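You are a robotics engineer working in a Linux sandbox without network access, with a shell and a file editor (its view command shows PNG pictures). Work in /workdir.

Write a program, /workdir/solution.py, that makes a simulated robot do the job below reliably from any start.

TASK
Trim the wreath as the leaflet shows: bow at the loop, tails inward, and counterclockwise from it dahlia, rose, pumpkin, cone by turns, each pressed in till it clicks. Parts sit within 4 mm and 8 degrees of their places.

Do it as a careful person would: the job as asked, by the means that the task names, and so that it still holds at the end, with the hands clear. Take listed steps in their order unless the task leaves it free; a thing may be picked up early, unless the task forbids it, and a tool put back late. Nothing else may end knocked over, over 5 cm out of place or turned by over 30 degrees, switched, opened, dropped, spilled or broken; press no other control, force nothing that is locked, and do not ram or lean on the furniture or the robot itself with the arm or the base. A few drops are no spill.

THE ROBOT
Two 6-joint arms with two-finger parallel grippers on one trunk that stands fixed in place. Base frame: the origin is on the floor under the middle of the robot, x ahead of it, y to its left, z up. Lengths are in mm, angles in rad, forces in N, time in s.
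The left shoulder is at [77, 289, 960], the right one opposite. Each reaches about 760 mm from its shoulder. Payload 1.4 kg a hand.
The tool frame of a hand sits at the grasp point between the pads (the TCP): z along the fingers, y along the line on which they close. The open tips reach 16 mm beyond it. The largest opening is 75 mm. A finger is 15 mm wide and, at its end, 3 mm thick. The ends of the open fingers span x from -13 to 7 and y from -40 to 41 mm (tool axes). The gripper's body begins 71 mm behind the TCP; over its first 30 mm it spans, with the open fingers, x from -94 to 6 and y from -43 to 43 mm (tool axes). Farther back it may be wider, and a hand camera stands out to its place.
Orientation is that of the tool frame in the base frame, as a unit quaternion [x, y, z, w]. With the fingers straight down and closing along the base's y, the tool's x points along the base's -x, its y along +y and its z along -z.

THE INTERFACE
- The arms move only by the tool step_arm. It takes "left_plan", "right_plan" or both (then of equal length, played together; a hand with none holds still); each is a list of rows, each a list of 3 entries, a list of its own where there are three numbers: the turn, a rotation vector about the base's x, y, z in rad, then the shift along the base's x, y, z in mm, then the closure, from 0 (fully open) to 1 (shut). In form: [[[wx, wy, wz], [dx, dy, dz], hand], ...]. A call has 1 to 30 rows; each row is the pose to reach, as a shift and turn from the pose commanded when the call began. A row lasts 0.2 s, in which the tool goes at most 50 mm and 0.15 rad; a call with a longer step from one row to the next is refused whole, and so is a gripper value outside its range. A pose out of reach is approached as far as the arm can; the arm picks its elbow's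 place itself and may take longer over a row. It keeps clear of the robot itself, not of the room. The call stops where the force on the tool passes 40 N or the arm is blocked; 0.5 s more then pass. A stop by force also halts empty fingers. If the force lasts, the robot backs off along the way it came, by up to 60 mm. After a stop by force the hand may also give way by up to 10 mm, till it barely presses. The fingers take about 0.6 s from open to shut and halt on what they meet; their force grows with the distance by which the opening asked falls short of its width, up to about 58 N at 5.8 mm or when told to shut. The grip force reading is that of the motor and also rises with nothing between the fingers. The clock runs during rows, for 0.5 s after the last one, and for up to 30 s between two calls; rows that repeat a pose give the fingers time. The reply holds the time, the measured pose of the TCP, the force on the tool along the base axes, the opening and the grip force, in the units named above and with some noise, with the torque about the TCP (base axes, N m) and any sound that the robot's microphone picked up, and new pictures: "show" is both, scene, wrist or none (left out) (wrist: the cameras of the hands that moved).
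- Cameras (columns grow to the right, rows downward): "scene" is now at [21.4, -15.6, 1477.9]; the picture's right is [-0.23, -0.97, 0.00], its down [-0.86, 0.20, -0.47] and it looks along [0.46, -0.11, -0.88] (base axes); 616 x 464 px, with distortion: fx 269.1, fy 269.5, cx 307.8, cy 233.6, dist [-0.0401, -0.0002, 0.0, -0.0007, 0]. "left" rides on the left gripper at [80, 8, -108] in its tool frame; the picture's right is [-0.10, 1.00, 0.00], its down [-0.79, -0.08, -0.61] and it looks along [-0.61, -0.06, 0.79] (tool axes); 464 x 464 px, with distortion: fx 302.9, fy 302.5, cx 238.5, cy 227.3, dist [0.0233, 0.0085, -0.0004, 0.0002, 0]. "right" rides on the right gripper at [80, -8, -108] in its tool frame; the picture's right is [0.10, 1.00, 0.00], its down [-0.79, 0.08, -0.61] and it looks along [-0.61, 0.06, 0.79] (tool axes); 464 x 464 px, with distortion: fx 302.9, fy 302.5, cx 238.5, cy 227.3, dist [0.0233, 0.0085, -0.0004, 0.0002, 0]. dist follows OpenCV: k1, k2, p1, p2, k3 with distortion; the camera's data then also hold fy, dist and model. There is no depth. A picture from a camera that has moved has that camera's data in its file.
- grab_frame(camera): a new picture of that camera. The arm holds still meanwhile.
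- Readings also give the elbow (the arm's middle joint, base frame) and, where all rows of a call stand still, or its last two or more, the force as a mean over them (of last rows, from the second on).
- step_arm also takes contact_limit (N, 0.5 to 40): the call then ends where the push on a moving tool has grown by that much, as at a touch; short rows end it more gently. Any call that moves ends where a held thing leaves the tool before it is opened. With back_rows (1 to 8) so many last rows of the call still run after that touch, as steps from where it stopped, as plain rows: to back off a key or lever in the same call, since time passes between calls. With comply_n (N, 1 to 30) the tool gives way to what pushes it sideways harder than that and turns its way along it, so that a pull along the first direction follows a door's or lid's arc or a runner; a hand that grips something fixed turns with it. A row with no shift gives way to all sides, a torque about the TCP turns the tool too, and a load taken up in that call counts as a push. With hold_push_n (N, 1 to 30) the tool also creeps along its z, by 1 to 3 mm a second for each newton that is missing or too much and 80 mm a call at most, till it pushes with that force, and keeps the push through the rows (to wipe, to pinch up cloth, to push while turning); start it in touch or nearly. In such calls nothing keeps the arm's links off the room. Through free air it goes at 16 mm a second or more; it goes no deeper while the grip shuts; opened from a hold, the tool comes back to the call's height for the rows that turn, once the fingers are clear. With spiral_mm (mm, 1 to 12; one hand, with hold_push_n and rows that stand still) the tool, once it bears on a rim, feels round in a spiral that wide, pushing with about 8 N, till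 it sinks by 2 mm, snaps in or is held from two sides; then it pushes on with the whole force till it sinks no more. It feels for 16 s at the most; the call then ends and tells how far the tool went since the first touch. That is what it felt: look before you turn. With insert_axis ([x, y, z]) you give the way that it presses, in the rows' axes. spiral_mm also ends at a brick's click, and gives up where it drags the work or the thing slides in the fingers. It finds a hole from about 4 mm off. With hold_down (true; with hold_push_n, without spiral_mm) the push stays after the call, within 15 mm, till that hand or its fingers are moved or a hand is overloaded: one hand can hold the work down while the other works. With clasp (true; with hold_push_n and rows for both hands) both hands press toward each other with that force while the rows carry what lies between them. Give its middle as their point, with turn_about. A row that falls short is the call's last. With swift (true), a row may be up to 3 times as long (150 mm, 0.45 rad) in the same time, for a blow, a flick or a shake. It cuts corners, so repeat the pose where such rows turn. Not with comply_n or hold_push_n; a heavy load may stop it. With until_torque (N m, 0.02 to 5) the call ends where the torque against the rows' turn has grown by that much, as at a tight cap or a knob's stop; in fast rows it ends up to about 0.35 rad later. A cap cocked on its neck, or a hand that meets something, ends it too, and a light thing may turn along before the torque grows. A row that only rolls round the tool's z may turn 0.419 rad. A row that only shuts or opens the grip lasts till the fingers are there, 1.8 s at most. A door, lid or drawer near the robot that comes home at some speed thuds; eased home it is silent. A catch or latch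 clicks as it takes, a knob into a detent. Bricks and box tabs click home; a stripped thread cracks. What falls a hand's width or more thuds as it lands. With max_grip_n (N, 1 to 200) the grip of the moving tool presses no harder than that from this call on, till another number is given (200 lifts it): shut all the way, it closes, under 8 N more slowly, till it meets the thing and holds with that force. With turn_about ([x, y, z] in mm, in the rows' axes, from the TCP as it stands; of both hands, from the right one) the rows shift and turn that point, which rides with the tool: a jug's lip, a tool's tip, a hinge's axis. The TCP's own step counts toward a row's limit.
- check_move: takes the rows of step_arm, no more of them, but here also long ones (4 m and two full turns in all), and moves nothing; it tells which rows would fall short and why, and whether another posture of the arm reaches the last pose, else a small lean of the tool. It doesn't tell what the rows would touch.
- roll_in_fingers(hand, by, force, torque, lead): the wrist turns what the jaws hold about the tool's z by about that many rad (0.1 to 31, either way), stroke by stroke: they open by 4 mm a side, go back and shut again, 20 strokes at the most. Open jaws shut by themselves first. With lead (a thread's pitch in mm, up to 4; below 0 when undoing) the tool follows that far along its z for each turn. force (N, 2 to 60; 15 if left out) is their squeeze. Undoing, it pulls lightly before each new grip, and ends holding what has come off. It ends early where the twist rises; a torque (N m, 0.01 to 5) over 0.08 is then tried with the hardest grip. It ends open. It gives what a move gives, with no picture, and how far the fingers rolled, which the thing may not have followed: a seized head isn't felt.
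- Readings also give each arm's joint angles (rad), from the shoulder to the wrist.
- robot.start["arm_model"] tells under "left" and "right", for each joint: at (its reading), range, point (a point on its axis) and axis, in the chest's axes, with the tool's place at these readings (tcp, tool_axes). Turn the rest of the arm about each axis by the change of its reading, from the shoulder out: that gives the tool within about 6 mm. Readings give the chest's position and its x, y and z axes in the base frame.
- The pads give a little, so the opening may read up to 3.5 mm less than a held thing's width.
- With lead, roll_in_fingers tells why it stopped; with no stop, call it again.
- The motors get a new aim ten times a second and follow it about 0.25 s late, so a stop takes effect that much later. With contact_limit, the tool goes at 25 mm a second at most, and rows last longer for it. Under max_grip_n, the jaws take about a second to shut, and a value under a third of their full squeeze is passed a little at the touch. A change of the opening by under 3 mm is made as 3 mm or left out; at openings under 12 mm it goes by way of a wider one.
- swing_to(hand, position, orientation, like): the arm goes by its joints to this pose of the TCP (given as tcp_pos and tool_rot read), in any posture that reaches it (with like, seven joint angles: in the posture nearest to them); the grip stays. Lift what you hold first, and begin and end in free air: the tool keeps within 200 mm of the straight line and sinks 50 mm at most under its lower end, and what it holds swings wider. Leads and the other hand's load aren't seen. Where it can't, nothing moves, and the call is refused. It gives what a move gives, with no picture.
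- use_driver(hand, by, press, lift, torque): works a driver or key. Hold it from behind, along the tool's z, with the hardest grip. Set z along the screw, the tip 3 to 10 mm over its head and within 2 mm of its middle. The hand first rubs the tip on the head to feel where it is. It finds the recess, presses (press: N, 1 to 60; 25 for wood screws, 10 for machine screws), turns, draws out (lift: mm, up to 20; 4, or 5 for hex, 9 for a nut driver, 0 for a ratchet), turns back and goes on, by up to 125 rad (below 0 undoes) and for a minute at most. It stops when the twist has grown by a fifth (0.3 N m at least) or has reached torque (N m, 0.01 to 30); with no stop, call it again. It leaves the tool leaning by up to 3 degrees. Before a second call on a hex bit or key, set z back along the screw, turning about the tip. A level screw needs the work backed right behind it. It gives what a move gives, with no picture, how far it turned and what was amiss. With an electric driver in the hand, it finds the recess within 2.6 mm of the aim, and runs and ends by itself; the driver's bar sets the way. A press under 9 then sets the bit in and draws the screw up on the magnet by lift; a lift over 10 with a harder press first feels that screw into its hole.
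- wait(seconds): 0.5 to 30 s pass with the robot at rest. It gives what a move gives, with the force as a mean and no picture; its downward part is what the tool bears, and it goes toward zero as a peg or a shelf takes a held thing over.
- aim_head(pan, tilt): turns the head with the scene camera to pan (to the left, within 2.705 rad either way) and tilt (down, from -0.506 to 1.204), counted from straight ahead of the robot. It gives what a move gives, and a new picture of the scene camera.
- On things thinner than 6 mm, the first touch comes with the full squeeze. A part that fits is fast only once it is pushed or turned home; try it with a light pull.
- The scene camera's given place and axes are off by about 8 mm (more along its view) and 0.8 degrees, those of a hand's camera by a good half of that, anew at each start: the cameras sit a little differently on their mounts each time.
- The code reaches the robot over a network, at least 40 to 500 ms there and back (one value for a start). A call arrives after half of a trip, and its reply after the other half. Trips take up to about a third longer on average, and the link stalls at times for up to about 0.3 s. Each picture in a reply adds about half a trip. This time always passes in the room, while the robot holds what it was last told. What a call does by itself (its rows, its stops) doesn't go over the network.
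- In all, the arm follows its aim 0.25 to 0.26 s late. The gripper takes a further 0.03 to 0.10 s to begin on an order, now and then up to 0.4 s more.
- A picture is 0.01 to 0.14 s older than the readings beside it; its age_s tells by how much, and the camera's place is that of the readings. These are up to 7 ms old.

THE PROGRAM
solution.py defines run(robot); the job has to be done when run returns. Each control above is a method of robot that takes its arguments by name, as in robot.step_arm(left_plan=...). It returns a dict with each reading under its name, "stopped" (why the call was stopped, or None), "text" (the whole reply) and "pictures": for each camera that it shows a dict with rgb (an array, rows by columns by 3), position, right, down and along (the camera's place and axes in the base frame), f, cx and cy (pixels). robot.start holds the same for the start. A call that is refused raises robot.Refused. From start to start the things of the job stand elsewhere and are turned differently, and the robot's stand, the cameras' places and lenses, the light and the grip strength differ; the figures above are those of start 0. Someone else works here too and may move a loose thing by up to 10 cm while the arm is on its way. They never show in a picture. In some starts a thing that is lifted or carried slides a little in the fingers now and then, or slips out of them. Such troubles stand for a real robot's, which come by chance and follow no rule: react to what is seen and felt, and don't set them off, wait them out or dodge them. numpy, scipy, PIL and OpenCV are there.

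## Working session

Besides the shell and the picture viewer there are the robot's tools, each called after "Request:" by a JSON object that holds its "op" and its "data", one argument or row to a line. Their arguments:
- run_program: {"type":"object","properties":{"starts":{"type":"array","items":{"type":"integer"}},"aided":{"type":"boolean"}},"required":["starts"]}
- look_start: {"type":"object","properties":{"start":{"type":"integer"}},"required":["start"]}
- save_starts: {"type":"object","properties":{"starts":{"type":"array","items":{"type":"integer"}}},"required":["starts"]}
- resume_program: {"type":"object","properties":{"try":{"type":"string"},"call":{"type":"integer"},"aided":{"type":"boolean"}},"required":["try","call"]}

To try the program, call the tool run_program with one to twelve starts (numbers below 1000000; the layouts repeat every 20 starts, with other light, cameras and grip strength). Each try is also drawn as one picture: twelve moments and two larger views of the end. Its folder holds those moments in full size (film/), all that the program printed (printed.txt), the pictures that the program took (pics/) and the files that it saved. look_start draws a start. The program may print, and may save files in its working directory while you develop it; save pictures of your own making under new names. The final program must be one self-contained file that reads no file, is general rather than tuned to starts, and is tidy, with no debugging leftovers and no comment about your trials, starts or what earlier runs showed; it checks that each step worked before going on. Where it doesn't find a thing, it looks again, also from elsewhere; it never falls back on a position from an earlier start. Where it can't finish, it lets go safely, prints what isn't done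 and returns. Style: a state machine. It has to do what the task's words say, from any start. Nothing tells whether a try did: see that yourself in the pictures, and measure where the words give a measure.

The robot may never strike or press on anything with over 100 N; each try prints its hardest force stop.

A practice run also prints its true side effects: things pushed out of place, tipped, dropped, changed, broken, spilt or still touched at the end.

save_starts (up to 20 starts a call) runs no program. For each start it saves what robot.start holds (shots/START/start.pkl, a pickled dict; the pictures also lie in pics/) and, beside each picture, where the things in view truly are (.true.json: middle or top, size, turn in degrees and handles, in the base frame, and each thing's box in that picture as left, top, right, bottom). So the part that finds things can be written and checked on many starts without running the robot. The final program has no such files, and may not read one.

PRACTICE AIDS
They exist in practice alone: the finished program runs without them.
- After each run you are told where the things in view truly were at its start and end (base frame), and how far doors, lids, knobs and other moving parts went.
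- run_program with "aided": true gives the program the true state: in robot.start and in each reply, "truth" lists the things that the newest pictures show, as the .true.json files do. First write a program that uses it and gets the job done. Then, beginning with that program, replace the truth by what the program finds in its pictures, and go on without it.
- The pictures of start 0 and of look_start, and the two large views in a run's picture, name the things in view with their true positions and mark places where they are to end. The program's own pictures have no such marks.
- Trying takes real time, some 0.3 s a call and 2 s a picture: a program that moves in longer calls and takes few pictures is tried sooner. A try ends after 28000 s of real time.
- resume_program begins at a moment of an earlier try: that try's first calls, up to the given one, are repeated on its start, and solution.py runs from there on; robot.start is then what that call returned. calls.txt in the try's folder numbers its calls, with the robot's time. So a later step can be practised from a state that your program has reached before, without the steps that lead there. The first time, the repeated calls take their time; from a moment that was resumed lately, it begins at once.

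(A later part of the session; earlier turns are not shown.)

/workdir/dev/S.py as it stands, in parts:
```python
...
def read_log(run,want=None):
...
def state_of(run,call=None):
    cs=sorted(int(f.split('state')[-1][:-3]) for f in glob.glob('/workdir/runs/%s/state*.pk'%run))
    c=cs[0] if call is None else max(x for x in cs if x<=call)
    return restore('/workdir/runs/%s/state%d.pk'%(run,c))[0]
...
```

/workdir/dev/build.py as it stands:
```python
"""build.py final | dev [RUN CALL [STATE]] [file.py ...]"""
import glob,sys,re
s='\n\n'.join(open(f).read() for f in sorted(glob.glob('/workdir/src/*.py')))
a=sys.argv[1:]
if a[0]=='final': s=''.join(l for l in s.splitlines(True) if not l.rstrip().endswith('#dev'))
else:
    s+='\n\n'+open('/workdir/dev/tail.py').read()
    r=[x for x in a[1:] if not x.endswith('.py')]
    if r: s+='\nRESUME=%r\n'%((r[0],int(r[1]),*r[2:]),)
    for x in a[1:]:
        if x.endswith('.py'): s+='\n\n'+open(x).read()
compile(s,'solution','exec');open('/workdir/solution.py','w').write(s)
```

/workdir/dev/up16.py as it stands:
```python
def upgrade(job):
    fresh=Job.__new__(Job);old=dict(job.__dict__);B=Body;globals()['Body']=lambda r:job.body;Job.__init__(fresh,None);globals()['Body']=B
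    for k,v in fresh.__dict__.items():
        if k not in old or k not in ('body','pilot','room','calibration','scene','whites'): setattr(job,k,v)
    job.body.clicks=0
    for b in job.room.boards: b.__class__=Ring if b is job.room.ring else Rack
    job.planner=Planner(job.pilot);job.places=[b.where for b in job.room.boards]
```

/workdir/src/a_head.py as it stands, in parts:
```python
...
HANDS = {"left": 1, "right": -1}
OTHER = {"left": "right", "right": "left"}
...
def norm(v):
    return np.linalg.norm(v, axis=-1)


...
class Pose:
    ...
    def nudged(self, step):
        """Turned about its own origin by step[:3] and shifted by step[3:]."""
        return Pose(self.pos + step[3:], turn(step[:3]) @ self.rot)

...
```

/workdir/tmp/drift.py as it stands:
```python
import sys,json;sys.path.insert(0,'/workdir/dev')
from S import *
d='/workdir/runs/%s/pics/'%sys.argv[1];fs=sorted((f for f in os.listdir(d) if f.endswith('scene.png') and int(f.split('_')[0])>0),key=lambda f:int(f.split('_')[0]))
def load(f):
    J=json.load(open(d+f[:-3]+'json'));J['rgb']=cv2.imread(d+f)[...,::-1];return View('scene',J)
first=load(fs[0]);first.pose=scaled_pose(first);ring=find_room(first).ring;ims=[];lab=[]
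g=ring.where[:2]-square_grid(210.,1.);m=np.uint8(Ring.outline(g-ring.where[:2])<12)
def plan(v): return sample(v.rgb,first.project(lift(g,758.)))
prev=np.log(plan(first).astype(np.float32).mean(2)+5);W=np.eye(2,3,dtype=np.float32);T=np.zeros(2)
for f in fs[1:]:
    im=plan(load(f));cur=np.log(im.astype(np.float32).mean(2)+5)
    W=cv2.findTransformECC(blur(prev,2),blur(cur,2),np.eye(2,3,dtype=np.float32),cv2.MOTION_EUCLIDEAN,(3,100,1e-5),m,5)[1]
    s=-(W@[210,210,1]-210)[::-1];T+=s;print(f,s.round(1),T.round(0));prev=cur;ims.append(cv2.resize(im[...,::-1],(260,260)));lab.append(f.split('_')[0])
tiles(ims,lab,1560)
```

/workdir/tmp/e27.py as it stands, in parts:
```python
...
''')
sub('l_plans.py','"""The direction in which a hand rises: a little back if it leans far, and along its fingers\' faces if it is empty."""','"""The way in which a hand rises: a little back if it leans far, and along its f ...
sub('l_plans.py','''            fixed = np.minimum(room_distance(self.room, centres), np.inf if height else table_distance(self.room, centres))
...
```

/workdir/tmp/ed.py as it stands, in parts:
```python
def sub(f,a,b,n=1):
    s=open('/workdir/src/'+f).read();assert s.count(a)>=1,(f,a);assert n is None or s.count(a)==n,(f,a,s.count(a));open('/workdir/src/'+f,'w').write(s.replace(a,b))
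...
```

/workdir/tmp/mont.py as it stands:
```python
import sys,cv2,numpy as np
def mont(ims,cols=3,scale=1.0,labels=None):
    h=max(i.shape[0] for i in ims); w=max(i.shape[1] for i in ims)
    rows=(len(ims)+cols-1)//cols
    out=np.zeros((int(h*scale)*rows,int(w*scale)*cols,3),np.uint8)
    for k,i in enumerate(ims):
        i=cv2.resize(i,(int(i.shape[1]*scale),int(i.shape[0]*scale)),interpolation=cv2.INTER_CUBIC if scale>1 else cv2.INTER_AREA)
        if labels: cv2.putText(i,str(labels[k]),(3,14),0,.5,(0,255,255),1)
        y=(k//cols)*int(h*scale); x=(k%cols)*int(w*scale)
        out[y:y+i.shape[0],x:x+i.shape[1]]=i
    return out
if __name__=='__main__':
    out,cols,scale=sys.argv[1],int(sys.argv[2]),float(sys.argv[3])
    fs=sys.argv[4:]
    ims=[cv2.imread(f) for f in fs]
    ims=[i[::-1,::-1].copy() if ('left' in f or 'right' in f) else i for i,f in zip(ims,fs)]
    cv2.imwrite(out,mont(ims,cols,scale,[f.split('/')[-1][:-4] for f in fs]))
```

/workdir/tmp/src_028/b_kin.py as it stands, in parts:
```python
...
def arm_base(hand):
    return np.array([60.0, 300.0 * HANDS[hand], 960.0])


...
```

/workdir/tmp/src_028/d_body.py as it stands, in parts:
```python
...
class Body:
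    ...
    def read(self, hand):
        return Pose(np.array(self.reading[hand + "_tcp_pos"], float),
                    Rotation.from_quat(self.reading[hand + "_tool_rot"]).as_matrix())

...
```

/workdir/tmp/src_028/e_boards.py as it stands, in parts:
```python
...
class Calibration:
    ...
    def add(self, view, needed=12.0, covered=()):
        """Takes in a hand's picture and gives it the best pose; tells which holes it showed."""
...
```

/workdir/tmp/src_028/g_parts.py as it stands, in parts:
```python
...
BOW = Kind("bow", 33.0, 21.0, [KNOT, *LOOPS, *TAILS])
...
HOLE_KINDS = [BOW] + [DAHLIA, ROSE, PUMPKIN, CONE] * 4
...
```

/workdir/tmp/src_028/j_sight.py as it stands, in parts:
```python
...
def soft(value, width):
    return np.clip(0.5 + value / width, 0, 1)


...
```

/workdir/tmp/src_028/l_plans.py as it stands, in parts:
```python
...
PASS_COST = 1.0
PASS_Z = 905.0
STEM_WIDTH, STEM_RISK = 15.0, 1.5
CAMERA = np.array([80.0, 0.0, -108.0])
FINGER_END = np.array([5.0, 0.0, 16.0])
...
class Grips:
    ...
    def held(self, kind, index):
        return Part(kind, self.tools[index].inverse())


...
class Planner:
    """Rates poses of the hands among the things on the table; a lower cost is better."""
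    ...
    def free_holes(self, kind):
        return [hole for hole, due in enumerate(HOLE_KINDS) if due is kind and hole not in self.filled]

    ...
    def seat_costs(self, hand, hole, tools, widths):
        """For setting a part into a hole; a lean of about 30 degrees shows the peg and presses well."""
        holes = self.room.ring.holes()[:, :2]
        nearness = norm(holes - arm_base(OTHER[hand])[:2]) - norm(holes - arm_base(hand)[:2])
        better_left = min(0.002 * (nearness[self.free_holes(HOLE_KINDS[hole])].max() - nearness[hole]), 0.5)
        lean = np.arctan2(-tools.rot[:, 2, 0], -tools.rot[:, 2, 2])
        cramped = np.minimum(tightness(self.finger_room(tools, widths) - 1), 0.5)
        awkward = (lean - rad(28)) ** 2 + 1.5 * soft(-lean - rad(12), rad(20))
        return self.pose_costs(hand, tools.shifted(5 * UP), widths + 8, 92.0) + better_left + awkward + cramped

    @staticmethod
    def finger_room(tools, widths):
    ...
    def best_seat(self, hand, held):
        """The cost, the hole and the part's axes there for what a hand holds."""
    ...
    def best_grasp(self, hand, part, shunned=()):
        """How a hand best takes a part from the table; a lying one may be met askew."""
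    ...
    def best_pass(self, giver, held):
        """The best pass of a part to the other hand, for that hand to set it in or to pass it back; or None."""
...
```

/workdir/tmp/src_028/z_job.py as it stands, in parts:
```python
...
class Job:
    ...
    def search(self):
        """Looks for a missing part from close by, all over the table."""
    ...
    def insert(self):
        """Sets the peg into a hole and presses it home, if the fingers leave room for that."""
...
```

```bash
cd /workdir && python3 - <<'E'
import sys;sys.path.insert(0,'tmp')
from ed import sub
sub('l_plans.py','''        """For setting a part into a hole; a lean of about 30 degrees shows the peg and presses well."""
        holes = self.room.ring.holes()[:, :2]
        nearness = norm(holes - arm_base(OTHER[hand])[:2]) - norm(holes - arm_base(hand)[:2])
        better_left = min(0.002 * (nearness[self.free_holes(HOLE_KINDS[hole])].max() - nearness[hole]), 0.5)
''','''        """For setting a part into a hole; a lean of about 30 degrees shows the peg and presses well.

        A stretched arm is unsteady and drags the ring, so a far hole is left to the nearer hand.
        """
        mine, theirs = (norm((self.room.ring.holes() - arm_base(each))[:, :2]) for each in (hand, OTHER[hand]))
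        nearness = theirs - mine
        better_left = min(0.002 * (nearness[self.free_holes(HOLE_KINDS[hole])].max() - nearness[hole]), 0.5)
        strains = soft(np.array([mine[hole], theirs[hole]]) - STEADY_REACH, 70.0) ** 2
        better_left += 2.0 * (strains[0] - strains.min())
''')
sub('l_plans.py','''PASS_Z = 905.0
''','''PASS_Z = 905.0
STEADY_REACH = 590.0
''')
E
grep -n "def soft" -A4 src/*.py
cat > dev/bench2.py <<'E'
"bench2.py RUN...: replans every pick of a run with and without the overreach cost"
import sys;sys.path.insert(0,'/workdir/dev')
import S
from S import *
import re
def chain(job,part,rng):
    pl,body=job.planner,job.body
    for h in HANDS: job.pilot.loads[h]=None;body.reading[h+'_width']=75.
    hand=min(HANDS,key=lambda h:norm(part.middle-arm_base(h)));g=pl.best_grasp(hand,part)
    if g.cost>1.5: g=min(g,pl.best_grasp(OTHER[hand],part),key=lambda e:e.cost)
    out='G%s%.1f w%.0f'%(g.hand[0],g.cost,g.width);n=0
    if not np.isfinite(g.cost): return out+' FAIL',9,0
    while True:
        hand=g.hand;held=g.held.nudged(rng.normal(size=6)*[.025,.025,.025,1,.5,1]);job.pilot.loads={hand:held,OTHER[hand]:None};body.reading[hand+'_width']=g.width;body.reading[OTHER[hand]+'_width']=75.
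        cost,hole,_=pl.best_seat(hand,held);cost+=(0 if g.width>0.7*held.kind.width else np.inf)
        if cost>1.5 and n<5:
            ho=pl.best_pass(hand,held)
            if ho is not None and ho[1].cost+PASS_COST<cost: g=ho[1];n+=1;out+=' P%.1f w%.0f'%(g.cost,g.width);continue
        r=norm((pl.room.ring.holes()[hole]-arm_base(hand))[:2])
        return out+' seat %s%d r%.0f %.1f'%(hand[0],hole,r,cost)+(' LAY' if cost>=6 else ''),n+5*(cost>=6),r
G=Planner.seat_costs.__globals__
for run in sys.argv[1:]:
    T=open('/workdir/runs/%s/dev.txt'%run).read()
    for c in map(int,re.findall(r'== pick #(\d+)',T)):
        job=state_of(run,c);pl=job.planner;hs=pl.free_holes(job.part.kind)
        if max(norm((pl.room.ring.holes()[h]-arm_base(a))[:2]) for h in hs for a in HANDS)<600: continue
        G['STEADY_REACH']=5000.;a=chain(job,job.part,np.random.default_rng(c))
        if a[2]<600: continue
        G['STEADY_REACH']=590.;b=chain(job,job.part,np.random.default_rng(c))
        print(run,c,job.part.kind.name,'|',a[0],'|',b[0] if b[0]!=a[0] else '=',flush=True)
E
(timeout 560 python3 dev/bench2.py 027_start116 027_start113 027_start119 027_start105 026_start38 > tmp/b2a.txt 2>&1 &) ; timeout 560 python3 dev/bench2.py 027_start109 027_start107 026_start50 026_start28 027_start115 027_start112 > tmp/b2b.txt 2>&1; sleep 5; cat tmp/b2a.txt tmp/b2b.txt
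```

```text
src/j_sight.py:3:def soft(value, width):
src/j_sight.py-4-    return np.clip(0.5 + value / width, 0, 1)
src/j_sight.py-5-
src/j_sight.py-6-
src/j_sight.py-7-def crinkle(light, plain, sigma):
027_start116 277 dahlia | Gr0.9 w46 P1.9 w46 P0.9 w46 seat r1 r730 1.0 | Gr1.3 w46 P3.1 w46 P2.0 w46 seat r1 r730 2.0
027_start116 643 rose | Gl0.2 w38 seat l14 r601 0.2 | Gl1.1 w38 seat l14 r601 1.0
027_start116 1025 pumpkin | Gr5.5 w41 P1.6 w41 P0.4 w41 seat r15 r605 0.3 | =
027_start116 1332 cone | Gr0.1 w41 seat r16 r625 0.1 | =
027_start116 1603 bow | Gr2.6 w37 P2.6 w15 P1.3 w53 seat r0 r679 1.0 | =
027_start113 302 dahlia | Gl0.4 w46 seat l1 r624 0.3 | =
027_start113 534 rose | Gl0.5 w38 seat l14 r656 0.4 | Gl1.1 w38 seat l14 r656 2.4
027_start113 1293 bow | Gr3.6 w37 P2.5 w15 P1.2 w53 seat r0 r625 0.8 | =
027_start119 236 dahlia | Gr0.9 w46 seat r9 r691 0.7 | Gr1.0 w46 seat r9 r691 0.8
027_start119 295 dahlia | Gl0.3 w46 seat l9 r624 0.4 | =
027_start119 552 rose | Gl0.4 w38 seat l6 r618 0.4 | Gl1.2 w38 seat l6 r618 1.7
027_start119 763 pumpkin | Gr1.9 w41 P1.7 w41 P0.6 w41 seat r7 r628 0.2 | =
027_start119 889 pumpkin | Gr2.8 w41 P4.1 w15 P2.6 w41 seat r11 r707 3.5 | Gr2.8 w41 P4.4 w15 P4.0 w41 P4.3 w15 P4.0 w41 P4.3 w15 seat l11 r556 inf LAY
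027_start119 1241 cone | Gl3.0 w41 P1.6 w41 P0.4 w41 seat l8 r619 0.3 | Gl3.4 w41 P1.6 w41 P0.4 w41 seat l8 r619 0.3
027_start105 279 dahlia | Gr0.4 w46 seat r1 r650 0.6 | Gr1.3 w46 seat r1 r650 2.6
027_start105 1322 bow | Gr2.9 w37 P2.2 w53 seat l0 r603 1.0 | =
026_start38 267 dahlia | Gr0.8 w46 seat r1 r697 0.7 | Gr1.4 w46 seat r1 r697 2.7
026_start38 1237 cone | Gr1.2 w41 seat r16 r605 0.6 | Gr1.3 w41 P1.8 w41 P0.6 w41 seat r16 r605 0.4
026_start38 1304 bow | Gr2.1 w37 P2.6 w15 P1.2 w53 seat r0 r660 0.9 | Gr2.1 w37 P4.3 w37 P2.0 w15 P0.7 w21 seat l0 r592 0.9
027_start109 210 dahlia | Gr0.5 w46 seat r1 r660 0.4 | Gr0.6 w46 seat r5 r570 0.5
027_start109 510 rose | Gl2.3 w38 seat l14 r640 0.4 | Gl2.9 w38 seat l14 r640 2.4
027_start109 1161 cone | Gr2.8 w41 P1.8 w41 seat l16 r652 0.5 | Gr3.9 w41 P2.0 w15 P0.1 w41 seat r16 r573 0.1
027_start109 1347 bow | Gr2.6 w53 seat r0 r628 0.9 | =
027_start107 271 dahlia | Gr0.6 w46 seat r5 r634 0.9 | Gr1.3 w46 P4.2 w46 P2.3 w15 P0.3 w46 seat l5 r385 0.2
027_start107 1019 cone | Gr2.6 w41 P1.5 w15 P0.2 w41 seat r16 r611 0.2 | Gr2.6 w41 P1.7 w15 P0.3 w41 seat r8 r498 0.2
026_start50 219 dahlia | Gr0.4 w46 seat r1 r642 0.4 | Gr0.4 w46 seat r5 r544 0.4
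026_start50 545 rose | Gl0.5 w38 seat l14 r635 0.4 | Gl1.1 w38 P4.0 w38 P2.8 w38 seat l14 r635 2.5
026_start50 1170 cone | Gl1.2 w41 P1.8 w41 P0.6 w41 seat l16 r646 0.4 | Gl1.2 w41 P3.8 w41 P2.5 w41 seat l16 r646 2.3
026_start50 1524 bow | Gr2.8 w53 seat r0 r614 1.8 | =
026_start28 212 dahlia | Gr3.5 w46 P1.6 w46 P0.4 w46 seat r1 r612 0.4 | Gr3.5 w46 P1.6 w46 P0.4 w46 seat r5 r506 0.4
026_start28 343 dahlia | Gl1.0 w46 seat l1 r602 0.8 | =
026_start28 613 rose | Gl0.5 w38 seat l14 r659 0.4 | Gl1.1 w38 P4.1 w38 P2.9 w38 seat l14 r659 2.8
026_start28 1283 cone | Gr1.5 w41 P1.5 w41 seat l16 r663 0.9 | Gr2.6 w41 P1.6 w15 P0.2 w41 seat r16 r540 0.1
026_start28 1405 bow | Gr2.8 w21 P1.3 w53 seat l0 r648 1.2 | Gr3.4 w21 P2.8 w53 seat l0 r648 2.7
027_start115 272 dahlia | Gr0.6 w46 seat r1 r678 0.5 | Gr1.3 w46 P4.0 w46 P2.3 w15 P0.3 w46 seat l1 r574 0.3
027_start115 1295 bow | Gr2.8 w37 P2.7 w53 seat l0 r605 1.1 | =
027_start112 218 dahlia | Gr0.4 w46 seat r1 r637 0.4 | Gr0.8 w46 seat r5 r577 0.7
```

```bash
cd /workdir && python3 tmp/drift.py 028_start136 2>&1 | tail -40; python3 - <<'E'
import sys,re;sys.path.insert(0,'/workdir/dev')
from S import *
for d in sorted(glob.glob('/workdir/runs/02[567]_*')):
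    run=d.split('/')[-1];L=read_log(run,[]);ring=[np.array(t['centre'][:2],float) for n,k,r in L for t in r.get('truth') or [] if 'ring' in t['name']]
    if ring: print(run,int(run.split('start')[1])%20,ring[0],(ring[-1]-ring[0]).round(),'%.0f'%norm(ring[-1]-ring[0]))
E
```

```text
111_scene.png [-0.1  0. ] [-0.  0.]
180_scene.png [ 0.2 -0. ] [0. 0.]
247_scene.png [-1.2 -0.6] [-1. -1.]
309_scene.png [ 0.5 -0. ] [-1. -1.]
373_scene.png [0.1 0. ] [-0. -1.]
417_scene.png [-5.8 -5.9] [-6. -7.]
481_scene.png [-1.3 -0.3] [-8. -7.]
542_scene.png [0.2 0.3] [-7. -7.]
573_scene.png [-0.  0.] [-7. -7.]
630_scene.png [0. 0.] [-7. -7.]
663_scene.png [ 0. -0.] [-7. -7.]
801_scene.png [-0.3 -0.2] [-8. -7.]
898_scene.png [ 0. -0.] [-8. -7.]
992_scene.png [-0.1 -0. ] [-8. -7.]
1115_scene.png [-0.6 -0.6] [-8. -7.]
1241_scene.png [-1.6 -0.9] [-10.  -8.]
1334_scene.png [ 0. -0.] [-10.  -8.]
1415_scene.png [-0.  0.] [-10.  -8.]
1555_scene.png [-1.9 -2.8] [-12. -11.]
1635_scene.png [-0.7 -0.3] [-12. -11.]
1698_scene.png [-3.3 -3.4] [-16. -15.]
1766_scene.png [-1.1  0.3] [-17. -14.]
1881_scene.png [-0.   0.3] [-17. -14.]
2054_scene.png [-8.5 -6.2] [-25. -20.]
2116_scene.png [-0.1 -0. ] [-25. -20.]
025_start0 0 [431. -80.] [-4. -3.] 5
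025_start12 12 [431.  70.] [ 17. -14.] 22
025_start15 15 [495.  36.] [-6. -2.] 6
025_start16 16 [537.  66.] [-17.  -9.] 19
025_start18 18 [491.  62.] [-10.  -7.] 12
025_start19 19 [481.  52.] [-6.  0.] 6
025_start25 5 [481.  20.] [-7. -7.] 10
025_start30 10 [506. -42.] [-5.  3.] 6
025_start33 13 [531. -30.] [-8.  5.] 9
025_start34 14 [434.  60.] [-4.  0.] 4
025_start4 4 [482. -26.] [-7. -1.] 7
025_start9 9 [508. -20.] [-11.   6.] 13
026_start20 0 [431. -80.] [-8. -3.] 9
026_start21 1 [473.  35.] [-6. -4.] 7
026_start23 3 [431.  20.] [-6. -1.] 6
026_start26 6 [428.  -5.] [-3. -1.] 3
026_start28 8 [498. -66.] [-3.  1.] 3
026_start29 9 [508. -20.] [28.  6.] 29
026_start32 12 [431.  70.] [-6. -8.] 10
026_start37 17 [444.  20.] [-7.  0.] 7
026_start38 18 [491.  62.] [-3. -4.] 5
026_start50 10 [506. -42.] [-3.  0.] 3
026_start53 13 [531. -30.] [-6. -2.] 6
026_start54 14 [434.  60.] [-7. -1.] 7
027_start102 2 [440.  11.] [-4.  0.] 4
027_start103 3 [431.  20.] [-5. -1.] 5
027_start104 4 [482. -26.] [-3.  1.] 3
027_start105 5 [481.  20.] [-5. -3.] 6
027_start107 7 [508.  75.] [-8. -2.] 8
027_start109 9 [508. -20.] [-8.  8.] 11
027_start111 11 [431.  70.] [-3. -1.] 3
027_start112 12 [431.  70.] [-10.  -1.] 10
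027_start113 13 [531. -30.] [-3. -1.] 3
027_start115 15 [495.  36.] [-5. -2.] 5
027_start116 16 [537.  66.] [-13.  -7.] 15
027_start119 19 [481.  52.] [-2.  2.] 3
```

```bash
cd /workdir && for r in 027_start116 025_start16 026_start38 027_start119; do echo $r; grep -E "^(EXAMINE|SEAT|PASS|SETBACK|TAMP)" runs/$r/dev.txt | cut -c1-60 | awk '{printf "%s %s %s %s %s %s| ", $1,$2,$3,$4,$5,($1=="EXAMINE"?$6:"")} /^SEAT/{print ""}' | cut -c1-200; done
```

```text
027_start116
EXAMINE dahlia left [762.9 464.5 769.5]| SEAT 5 cost 0.84 z | 
EXAMINE dahlia right [ 688.5 -262.3| SEAT 13 cost 0.35 z | 
EXAMINE dahlia right [ 378. -240.7| SEAT 9 cost 0.29 z | 
EXAMINE dahlia right [ 457.4 -241.4| SEAT 1 cost 0.76 z | 
SETBACK the dahlia didn't find | SEAT 1 cost 0.73 z | 
SETBACK the right hand didn't | SETBACK the right hand didn't | EXAMINE dahlia left [644.2 136.6 775.7]| TAMP left [644.2 136.6 787.7] | EXAMINE rose left [460.1 308.4 782.9]| SEAT 6 cost 0.07 z | 
EXAMINE rose left [450.6 473.5 776.3]| SEAT 2 cost 0.11 z | 
EXAMINE rose left [703.6 330. 776.9]| SEAT 10 cost 0.26 z | 
EXAMINE rose left [540.1 308.5 782.9]| SEAT 14 cost 0.20 z | 
EXAMINE pumpkin left [534.6 450.2 758.3]| SEAT 7 cost 1.75 z | 
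SETBACK the pumpkin didn't find | PASS left cost 1.39 width | PASS right cost 0.25 width | SEAT 3 cost 0.18 z | 
EXAMINE pumpkin right [ 725.8 -147.8| PASS right cost 1.52 width | PASS left cost 0.23 width | SEAT 11 cost 0.13 z | 
EXAMINE pumpkin right [ 548.4 -392.3| PASS right cost 1.71 width | PASS left cost 0.59 width | SEAT 15 cost 0.16 z | 
EXAMINE pumpkin right [ 356.1 -351.7| SEAT 7 cost 0.13 z | 
EXAMINE cone right [ 378.9 -161.| SEAT 12 cost 0.02 z | 
EXAMINE cone right [ 538.2 -241.1| SEAT 16 cost 0.12 z | 
EXAMINE cone left [620.2 388.4 787.8]| SEAT 4 cost 0.03 z | 
EXAMINE cone left [315. 437.8 758.8]| PASS left cost 1.45 width | PASS right cost 0.16 width | SEAT 8 cost 0.06 z | 
EXAMINE bow right [ 479.1 -326.| PASS right cost 2.58 width | PASS left cost 1.26 width | SEAT 0 cost 0.91 z | 
EXAMINE bow right [640. 56.8 776.7]| TAMP left [640. 56.8 786.2] | 
025_start16
EXAMINE dahlia left [762. 458.2 769.4]| SETBACK the way to the | EXAMINE dahlia right [ 692.7 -273.8| SEAT 13 cost 0.58 z | 
EXAMINE dahlia right [ 461.1 -250.3| SEAT 9 cost 0.52 z | 
EXAMINE dahlia right [381. 46.2 775.8]| TAMP left [381. 46.2 787.8] | EXAMINE dahlia right [ 381.6 -249.9| SEAT 5 cost 0.53 z | 
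EXAMINE dahlia left [761.8 459.2 769.2]| SEAT 1 cost 0.48 z | 
EXAMINE rose left [450. 466.5 775.9]| SEAT 6 cost 0.07 z | 
EXAMINE rose left [703.3 323.1 776.2]| SEAT 2 cost 0.25 z | 
EXAMINE rose left [460.2 301.8 782.7]| SEAT 10 cost 0.07 z | 
EXAMINE rose left [540.3 302.1 782.7]| SEAT 14 cost 0.37 z | 
EXAMINE pumpkin left [534.8 443.3 758.3]| PASS left cost 1.41 width | PASS right cost 0.25 width | SEAT 3 cost 0.15 z | 
EXAMINE pumpkin right [ 726.7 -157.7| PASS right cost 1.71 width | PASS left cost 0.39 width | SEAT 11 cost 0.20 z | 
EXAMINE pumpkin right [ 549.1 -402.7| PASS right cost 1.64 width | PASS left cost 0.56 width | SEAT 15 cost 0.15 z | 
EXAMINE pumpkin right [ 358.9 -362.9| SEAT 7 cost 0.08 z | 
EXAMINE cone right [ 380.6 -169.7| SEAT 12 cost 0.01 z | 
EXAMINE cone right [ 540.3 -250.9| SEAT 16 cost 0.11 z | 
EXAMINE cone left [620.1 382.3 787.6]| SEAT 4 cost 0.04 z | 
EXAMINE cone left [313.1 429.1 760.3]| PASS left cost 1.36 width | PASS right cost 0.06 width | SEAT 8 cost 0.02 z | 
EXAMINE bow right [ 497.4 -327.7| PASS right cost 3.08 width | PASS left cost 1.98 width | SEAT 0 cost 0.93 z | 
EXAMINE bow right [636.1 48.2 777.| PASS left cost 2.66 width | PASS right cost 1.31 width | SEAT 0 cost 0.84 z | 
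EXAMINE bow left [635.4 48.9 777.9]| TAMP left [635.3 48.9 787.4] | 
026_start38
EXAMINE dahlia right [ 285.5 -247.4| SEAT 13 cost 0.45 z | 
EXAMINE dahlia left [454.9 469. 768.8]| SEAT 5 cost 0.58 z | 
EXAMINE dahlia right [ 414.4 -240.6| SEAT 9 cost 0.52 z | 
EXAMINE dahlia right [ 735.8 -219.7| SEAT 1 cost 0.57 z | 
EXAMINE rose left [671.2 305.9 777.2]| SEAT 6 cost 0.14 z | 
EXAMINE rose left [411.2 389.8 782.8]| SEAT 2 cost 0.05 z | 
EXAMINE rose left [491.9 309.7 782.9]| SEAT 10 cost 0.08 z | 
EXAMINE rose left [725.5 412.9 776.5]| SEAT 14 cost 0.22 z | 
EXAMINE pumpkin right [ 567.5 -103.8| SEAT 11 cost 1.10 z | 
EXAMINE pumpkin right [390.8 -48.3 780.5]| TAMP right [390.8 -48.3 794.5] | EXAMINE pumpkin right [ 440.2 -293.8| PASS right cost 0.46 width | SEAT 3 cost 0.16 z | 
EXAMINE pumpkin right [ 676.3 -209.9| SEAT 15 cost 0.09 z | 
EXAMINE pumpkin left [276.1 325.9 758.5]| PASS left cost 0.50 width | SEAT 7 cost 0.24 z | 
EXAMINE cone right [ 370.2 -364.9| PASS right cost 1.49 width | PASS left cost 0.13 width | SEAT 12 cost 0.01 z | 
EXAMINE cone left [261.2 390.4 760.2]| PASS left cost 1.36 width | PASS right cost 0.06 width | SEAT 4 cost 0.01 z | 
EXAMINE cone left [575.1 464.1 758.3]| PASS left cost 0.89 width | SEAT 8 cost 0.23 z | 
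EXAMINE cone right [ 323.2 -336.8| SEAT 16 cost 0.37 z | 
EXAMINE bow right [ 636.7 -364.1| PASS right cost 2.65 width | PASS left cost 1.25 width | SEAT 0 cost 0.91 z | 
EXAMINE bow right [604.2 69.7 778.1]| TAMP left [604.2 69.7 787.6] | 
027_start119
EXAMINE dahlia right [ 283.8 -277.| SEAT 5 cost 0.26 z | 
EXAMINE dahlia right [ 298. -394.5| SEAT 1 cost 0.44 z | 
EXAMINE dahlia right [ 675.1 -248.4| SEAT 13 cost 0.71 z | 
EXAMINE dahlia left [652.3 400.9 769.7]| SEAT 9 cost 0.78 z | 
EXAMINE dahlia left [641. 74.1 775.7]| TAMP left [641. 74.1 787.7] | EXAMINE rose left [529.7 474.1 776.6]| SEAT 14 cost 0.10 z | 
EXAMINE rose left [482.6 307. 783.2]| SEAT 10 cost 0.13 z | 
EXAMINE rose left [401.7 386.3 783.1]| SEAT 2 cost 0.05 z | 
EXAMINE rose left [562.8 307.8 783.2]| SEAT 6 cost 0.40 z | 
EXAMINE pumpkin left [322.3 305.7 781.2]| SEAT 15 cost 0.11 z | 
EXAMINE pumpkin right [ 486.7 -162.4| SEAT 3 cost 0.15 z | 
EXAMINE pumpkin right [ 636.4 -173.8| PASS right cost 1.71 width | PASS left cost 0.57 width | SEAT 7 cost 0.24 z | 
EXAMINE pumpkin right [ 474.7 -404.2| PASS right cost 4.04 width | PASS left cost 2.63 width | SEAT 11 cost 2.20 z | 
EXAMINE pumpkin right [598.6 160. 780.6]| TAMP left [598.6 160. 794.6] | EXAMINE cone right [ 327.3 -164.1| SEAT 4 cost 0.02 z | 
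EXAMINE cone left [322.1 385.3 787.8]| SEAT 12 cost 0.02 z | 
EXAMINE cone right [ 487.2 -242.6| SEAT 16 cost 0.28 z | 
EXAMINE cone left [662.1 266.9 759.6]| PASS left cost 1.45 width | PASS right cost 0.37 width | SEAT 8 cost 0.29 z | 
EXAMINE bow right [ 441.6 -334.2| PASS right cost 1.42 width | PASS left cost 0.11 width | SEAT 0 cost 0.06 z | 
```

```bash
cd /workdir && cp tmp/src_028/l_plans.py src/l_plans.py && python3 - <<'E'
import sys;sys.path.insert(0,'tmp')
from ed import sub
sub('l_plans.py','''        """For setting a part into a hole; a lean of about 30 degrees shows the peg and presses well."""
        holes = self.room.ring.holes()[:, :2]
        nearness = norm(holes - arm_base(OTHER[hand])[:2]) - norm(holes - arm_base(hand)[:2])
''','''        """For setting a part into a hole; a lean of about 30 degrees shows the peg and presses well.

        A stretched arm is unsteady, so a hand first takes the holes that are hard for the other one.
        """
        reaches = np.array([norm((self.room.ring.holes() - arm_base(each))[:, :2]) for each in (hand, OTHER[hand])])
        mine, theirs = reaches + np.maximum(reaches - STEADY_REACH, 0) ** 2 / 45
        nearness = theirs - mine
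''')
sub('l_plans.py','''PASS_Z = 905.0
''','''PASS_Z = 905.0
STEADY_REACH = 590.0
''')
E
cat > dev/bench3.py <<'E'
"bench3.py RUN...: replays the picks of a run in order, with and without the convex reach"
import sys;sys.path.insert(0,'/workdir/dev')
src=open('/workdir/dev/bench2.py').read();exec(src[:src.index('for run in')])
for run in sys.argv[1:]:
    T=open('/workdir/runs/%s/dev.txt'%run).read();picks=[]
    for b in re.split(r'^== (?=pick)',T,flags=re.M)[1:]:
        if re.search(r'^(DONE|SET )',b,flags=re.M): picks.append(int(re.search(r'#(\d+)',b)[1]))
    res=[]
    for reach in (5000.,590.):
        G['STEADY_REACH']=reach;filled=set();out=[]
        for c in picks:
            job=state_of(run,c);job.planner.filled=filled
            if job.part.kind is BOW or not job.planner.free_holes(job.part.kind): continue
            a=chain(job,job.part,np.random.default_rng(c));m=re.search(r'seat ([lr])(\d+) r(\d+)',a[0])
            filled.add(int(m[2]));out.append('%s%s:%s%s'%(m[1],m[2],m[3],'p'*a[1]))
        res.append(out)
    print(run,[(a,b) for a,b in zip(*res) if a!=b],flush=True)
E
(timeout 570 python3 dev/bench3.py 027_start116 027_start113 027_start119 027_start105 026_start38 > tmp/b2a.txt 2>&1 &) ; timeout 570 python3 dev/bench3.py 027_start109 027_start107 026_start50 026_start28 027_start115  > tmp/b2b.txt 2>&1; sleep 3; cat tmp/b2a.txt tmp/b2b.txt
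```

```text
027_start116 [('l5:428', 'l1:608'), ('r1:730pp', 'r5:655'), ('l6:412', 'l2:558'), ('l2:558', 'l6:412'), ('l7:374', 'l3:523'), ('r11:454pp', 'r15:605pp'), ('r15:605pp', 'r11:454pp'), ('r3:716', 'r7:560')]
027_start113 [('l6:441', 'l2:571'), ('l2:570', 'l6:440'), ('r12:425', 'r16:575'), ('r8:428p', 'r12:423p'), ('r16:575p', 'r8:428p')]
027_start119 [('r9:691', 'r13:667'), ('l13:458', 'l9:624'), ('l14:426', 'l10:577'), ('l10:576', 'l14:426'), ('l15:380', 'l11:555'), ('r7:628pp', 'r15:585'), ('r11:707pp', 'r7:630pp')]
027_start105 []
026_start38 [('l5:375', 'l1:557'), ('r1:697', 'r5:613'), ('l6:367', 'l2:506'), ('l2:505', 'l6:367')]
027_start109 [('r1:660', 'r5:570'), ('l5:436', 'l1:618'), ('l6:431', 'l2:565'), ('l2:565', 'l6:430'), ('r11:380', 'r15:544'), ('r15:544', 'r11:380')]
027_start107 [('l6:372', 'l2:515'), ('l2:513', 'l6:371')]
026_start50 [('r1:642', 'r5:544'), ('l5:414', 'l1:593'), ('r11:367', 'r15:537'), ('r15:538', 'r11:367')]
026_start28 [('r11:345', 'r15:521'), ('r15:521', 'r11:345'), ('r12:390pp', 'r16:540pp'), ('l16:663p', 'l12:607p')]
027_start115 [('l5:394', 'l1:575'), ('r1:678', 'r5:604'), ('l6:383', 'l2:524'), ('l2:524', 'l6:382'), ('r11:397', 'r15:549'), ('r15:549pp', 'r11:396pp')]
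```

```bash
cd /workdir && python3 dev/build.py final && cp solution.py tmp/final_029.py && rm -rf tmp/src_029 && cp -r src tmp/src_029 && diff tmp/final_028.py solution.py; awk 'length>120' solution.py | wc -l; python3 -c "import solution"; df -h /workdir | tail -1
```

```text
1692a1693
> STEADY_REACH = 590.0
1835,1837c1836,1842
<         """For setting a part into a hole; a lean of about 30 degrees shows the peg and presses well."""
<         holes = self.room.ring.holes()[:, :2]
<         nearness = norm(holes - arm_base(OTHER[hand])[:2]) - norm(holes - arm_base(hand)[:2])
---
>         """For setting a part into a hole; a lean of about 30 degrees shows the peg and presses well.
> 
>         A stretched arm is unsteady, so a hand first takes the holes that are hard for the other one.
>         """
>         reaches = np.array([norm((self.room.ring.holes() - arm_base(each))[:, :2]) for each in (hand, OTHER[hand])])
>         mine, theirs = reaches + np.maximum(reaches - STEADY_REACH, 0) ** 2 / 45
>         nearness = theirs - mine
0
/dev/vda        252G   18G   64G  22% /
```

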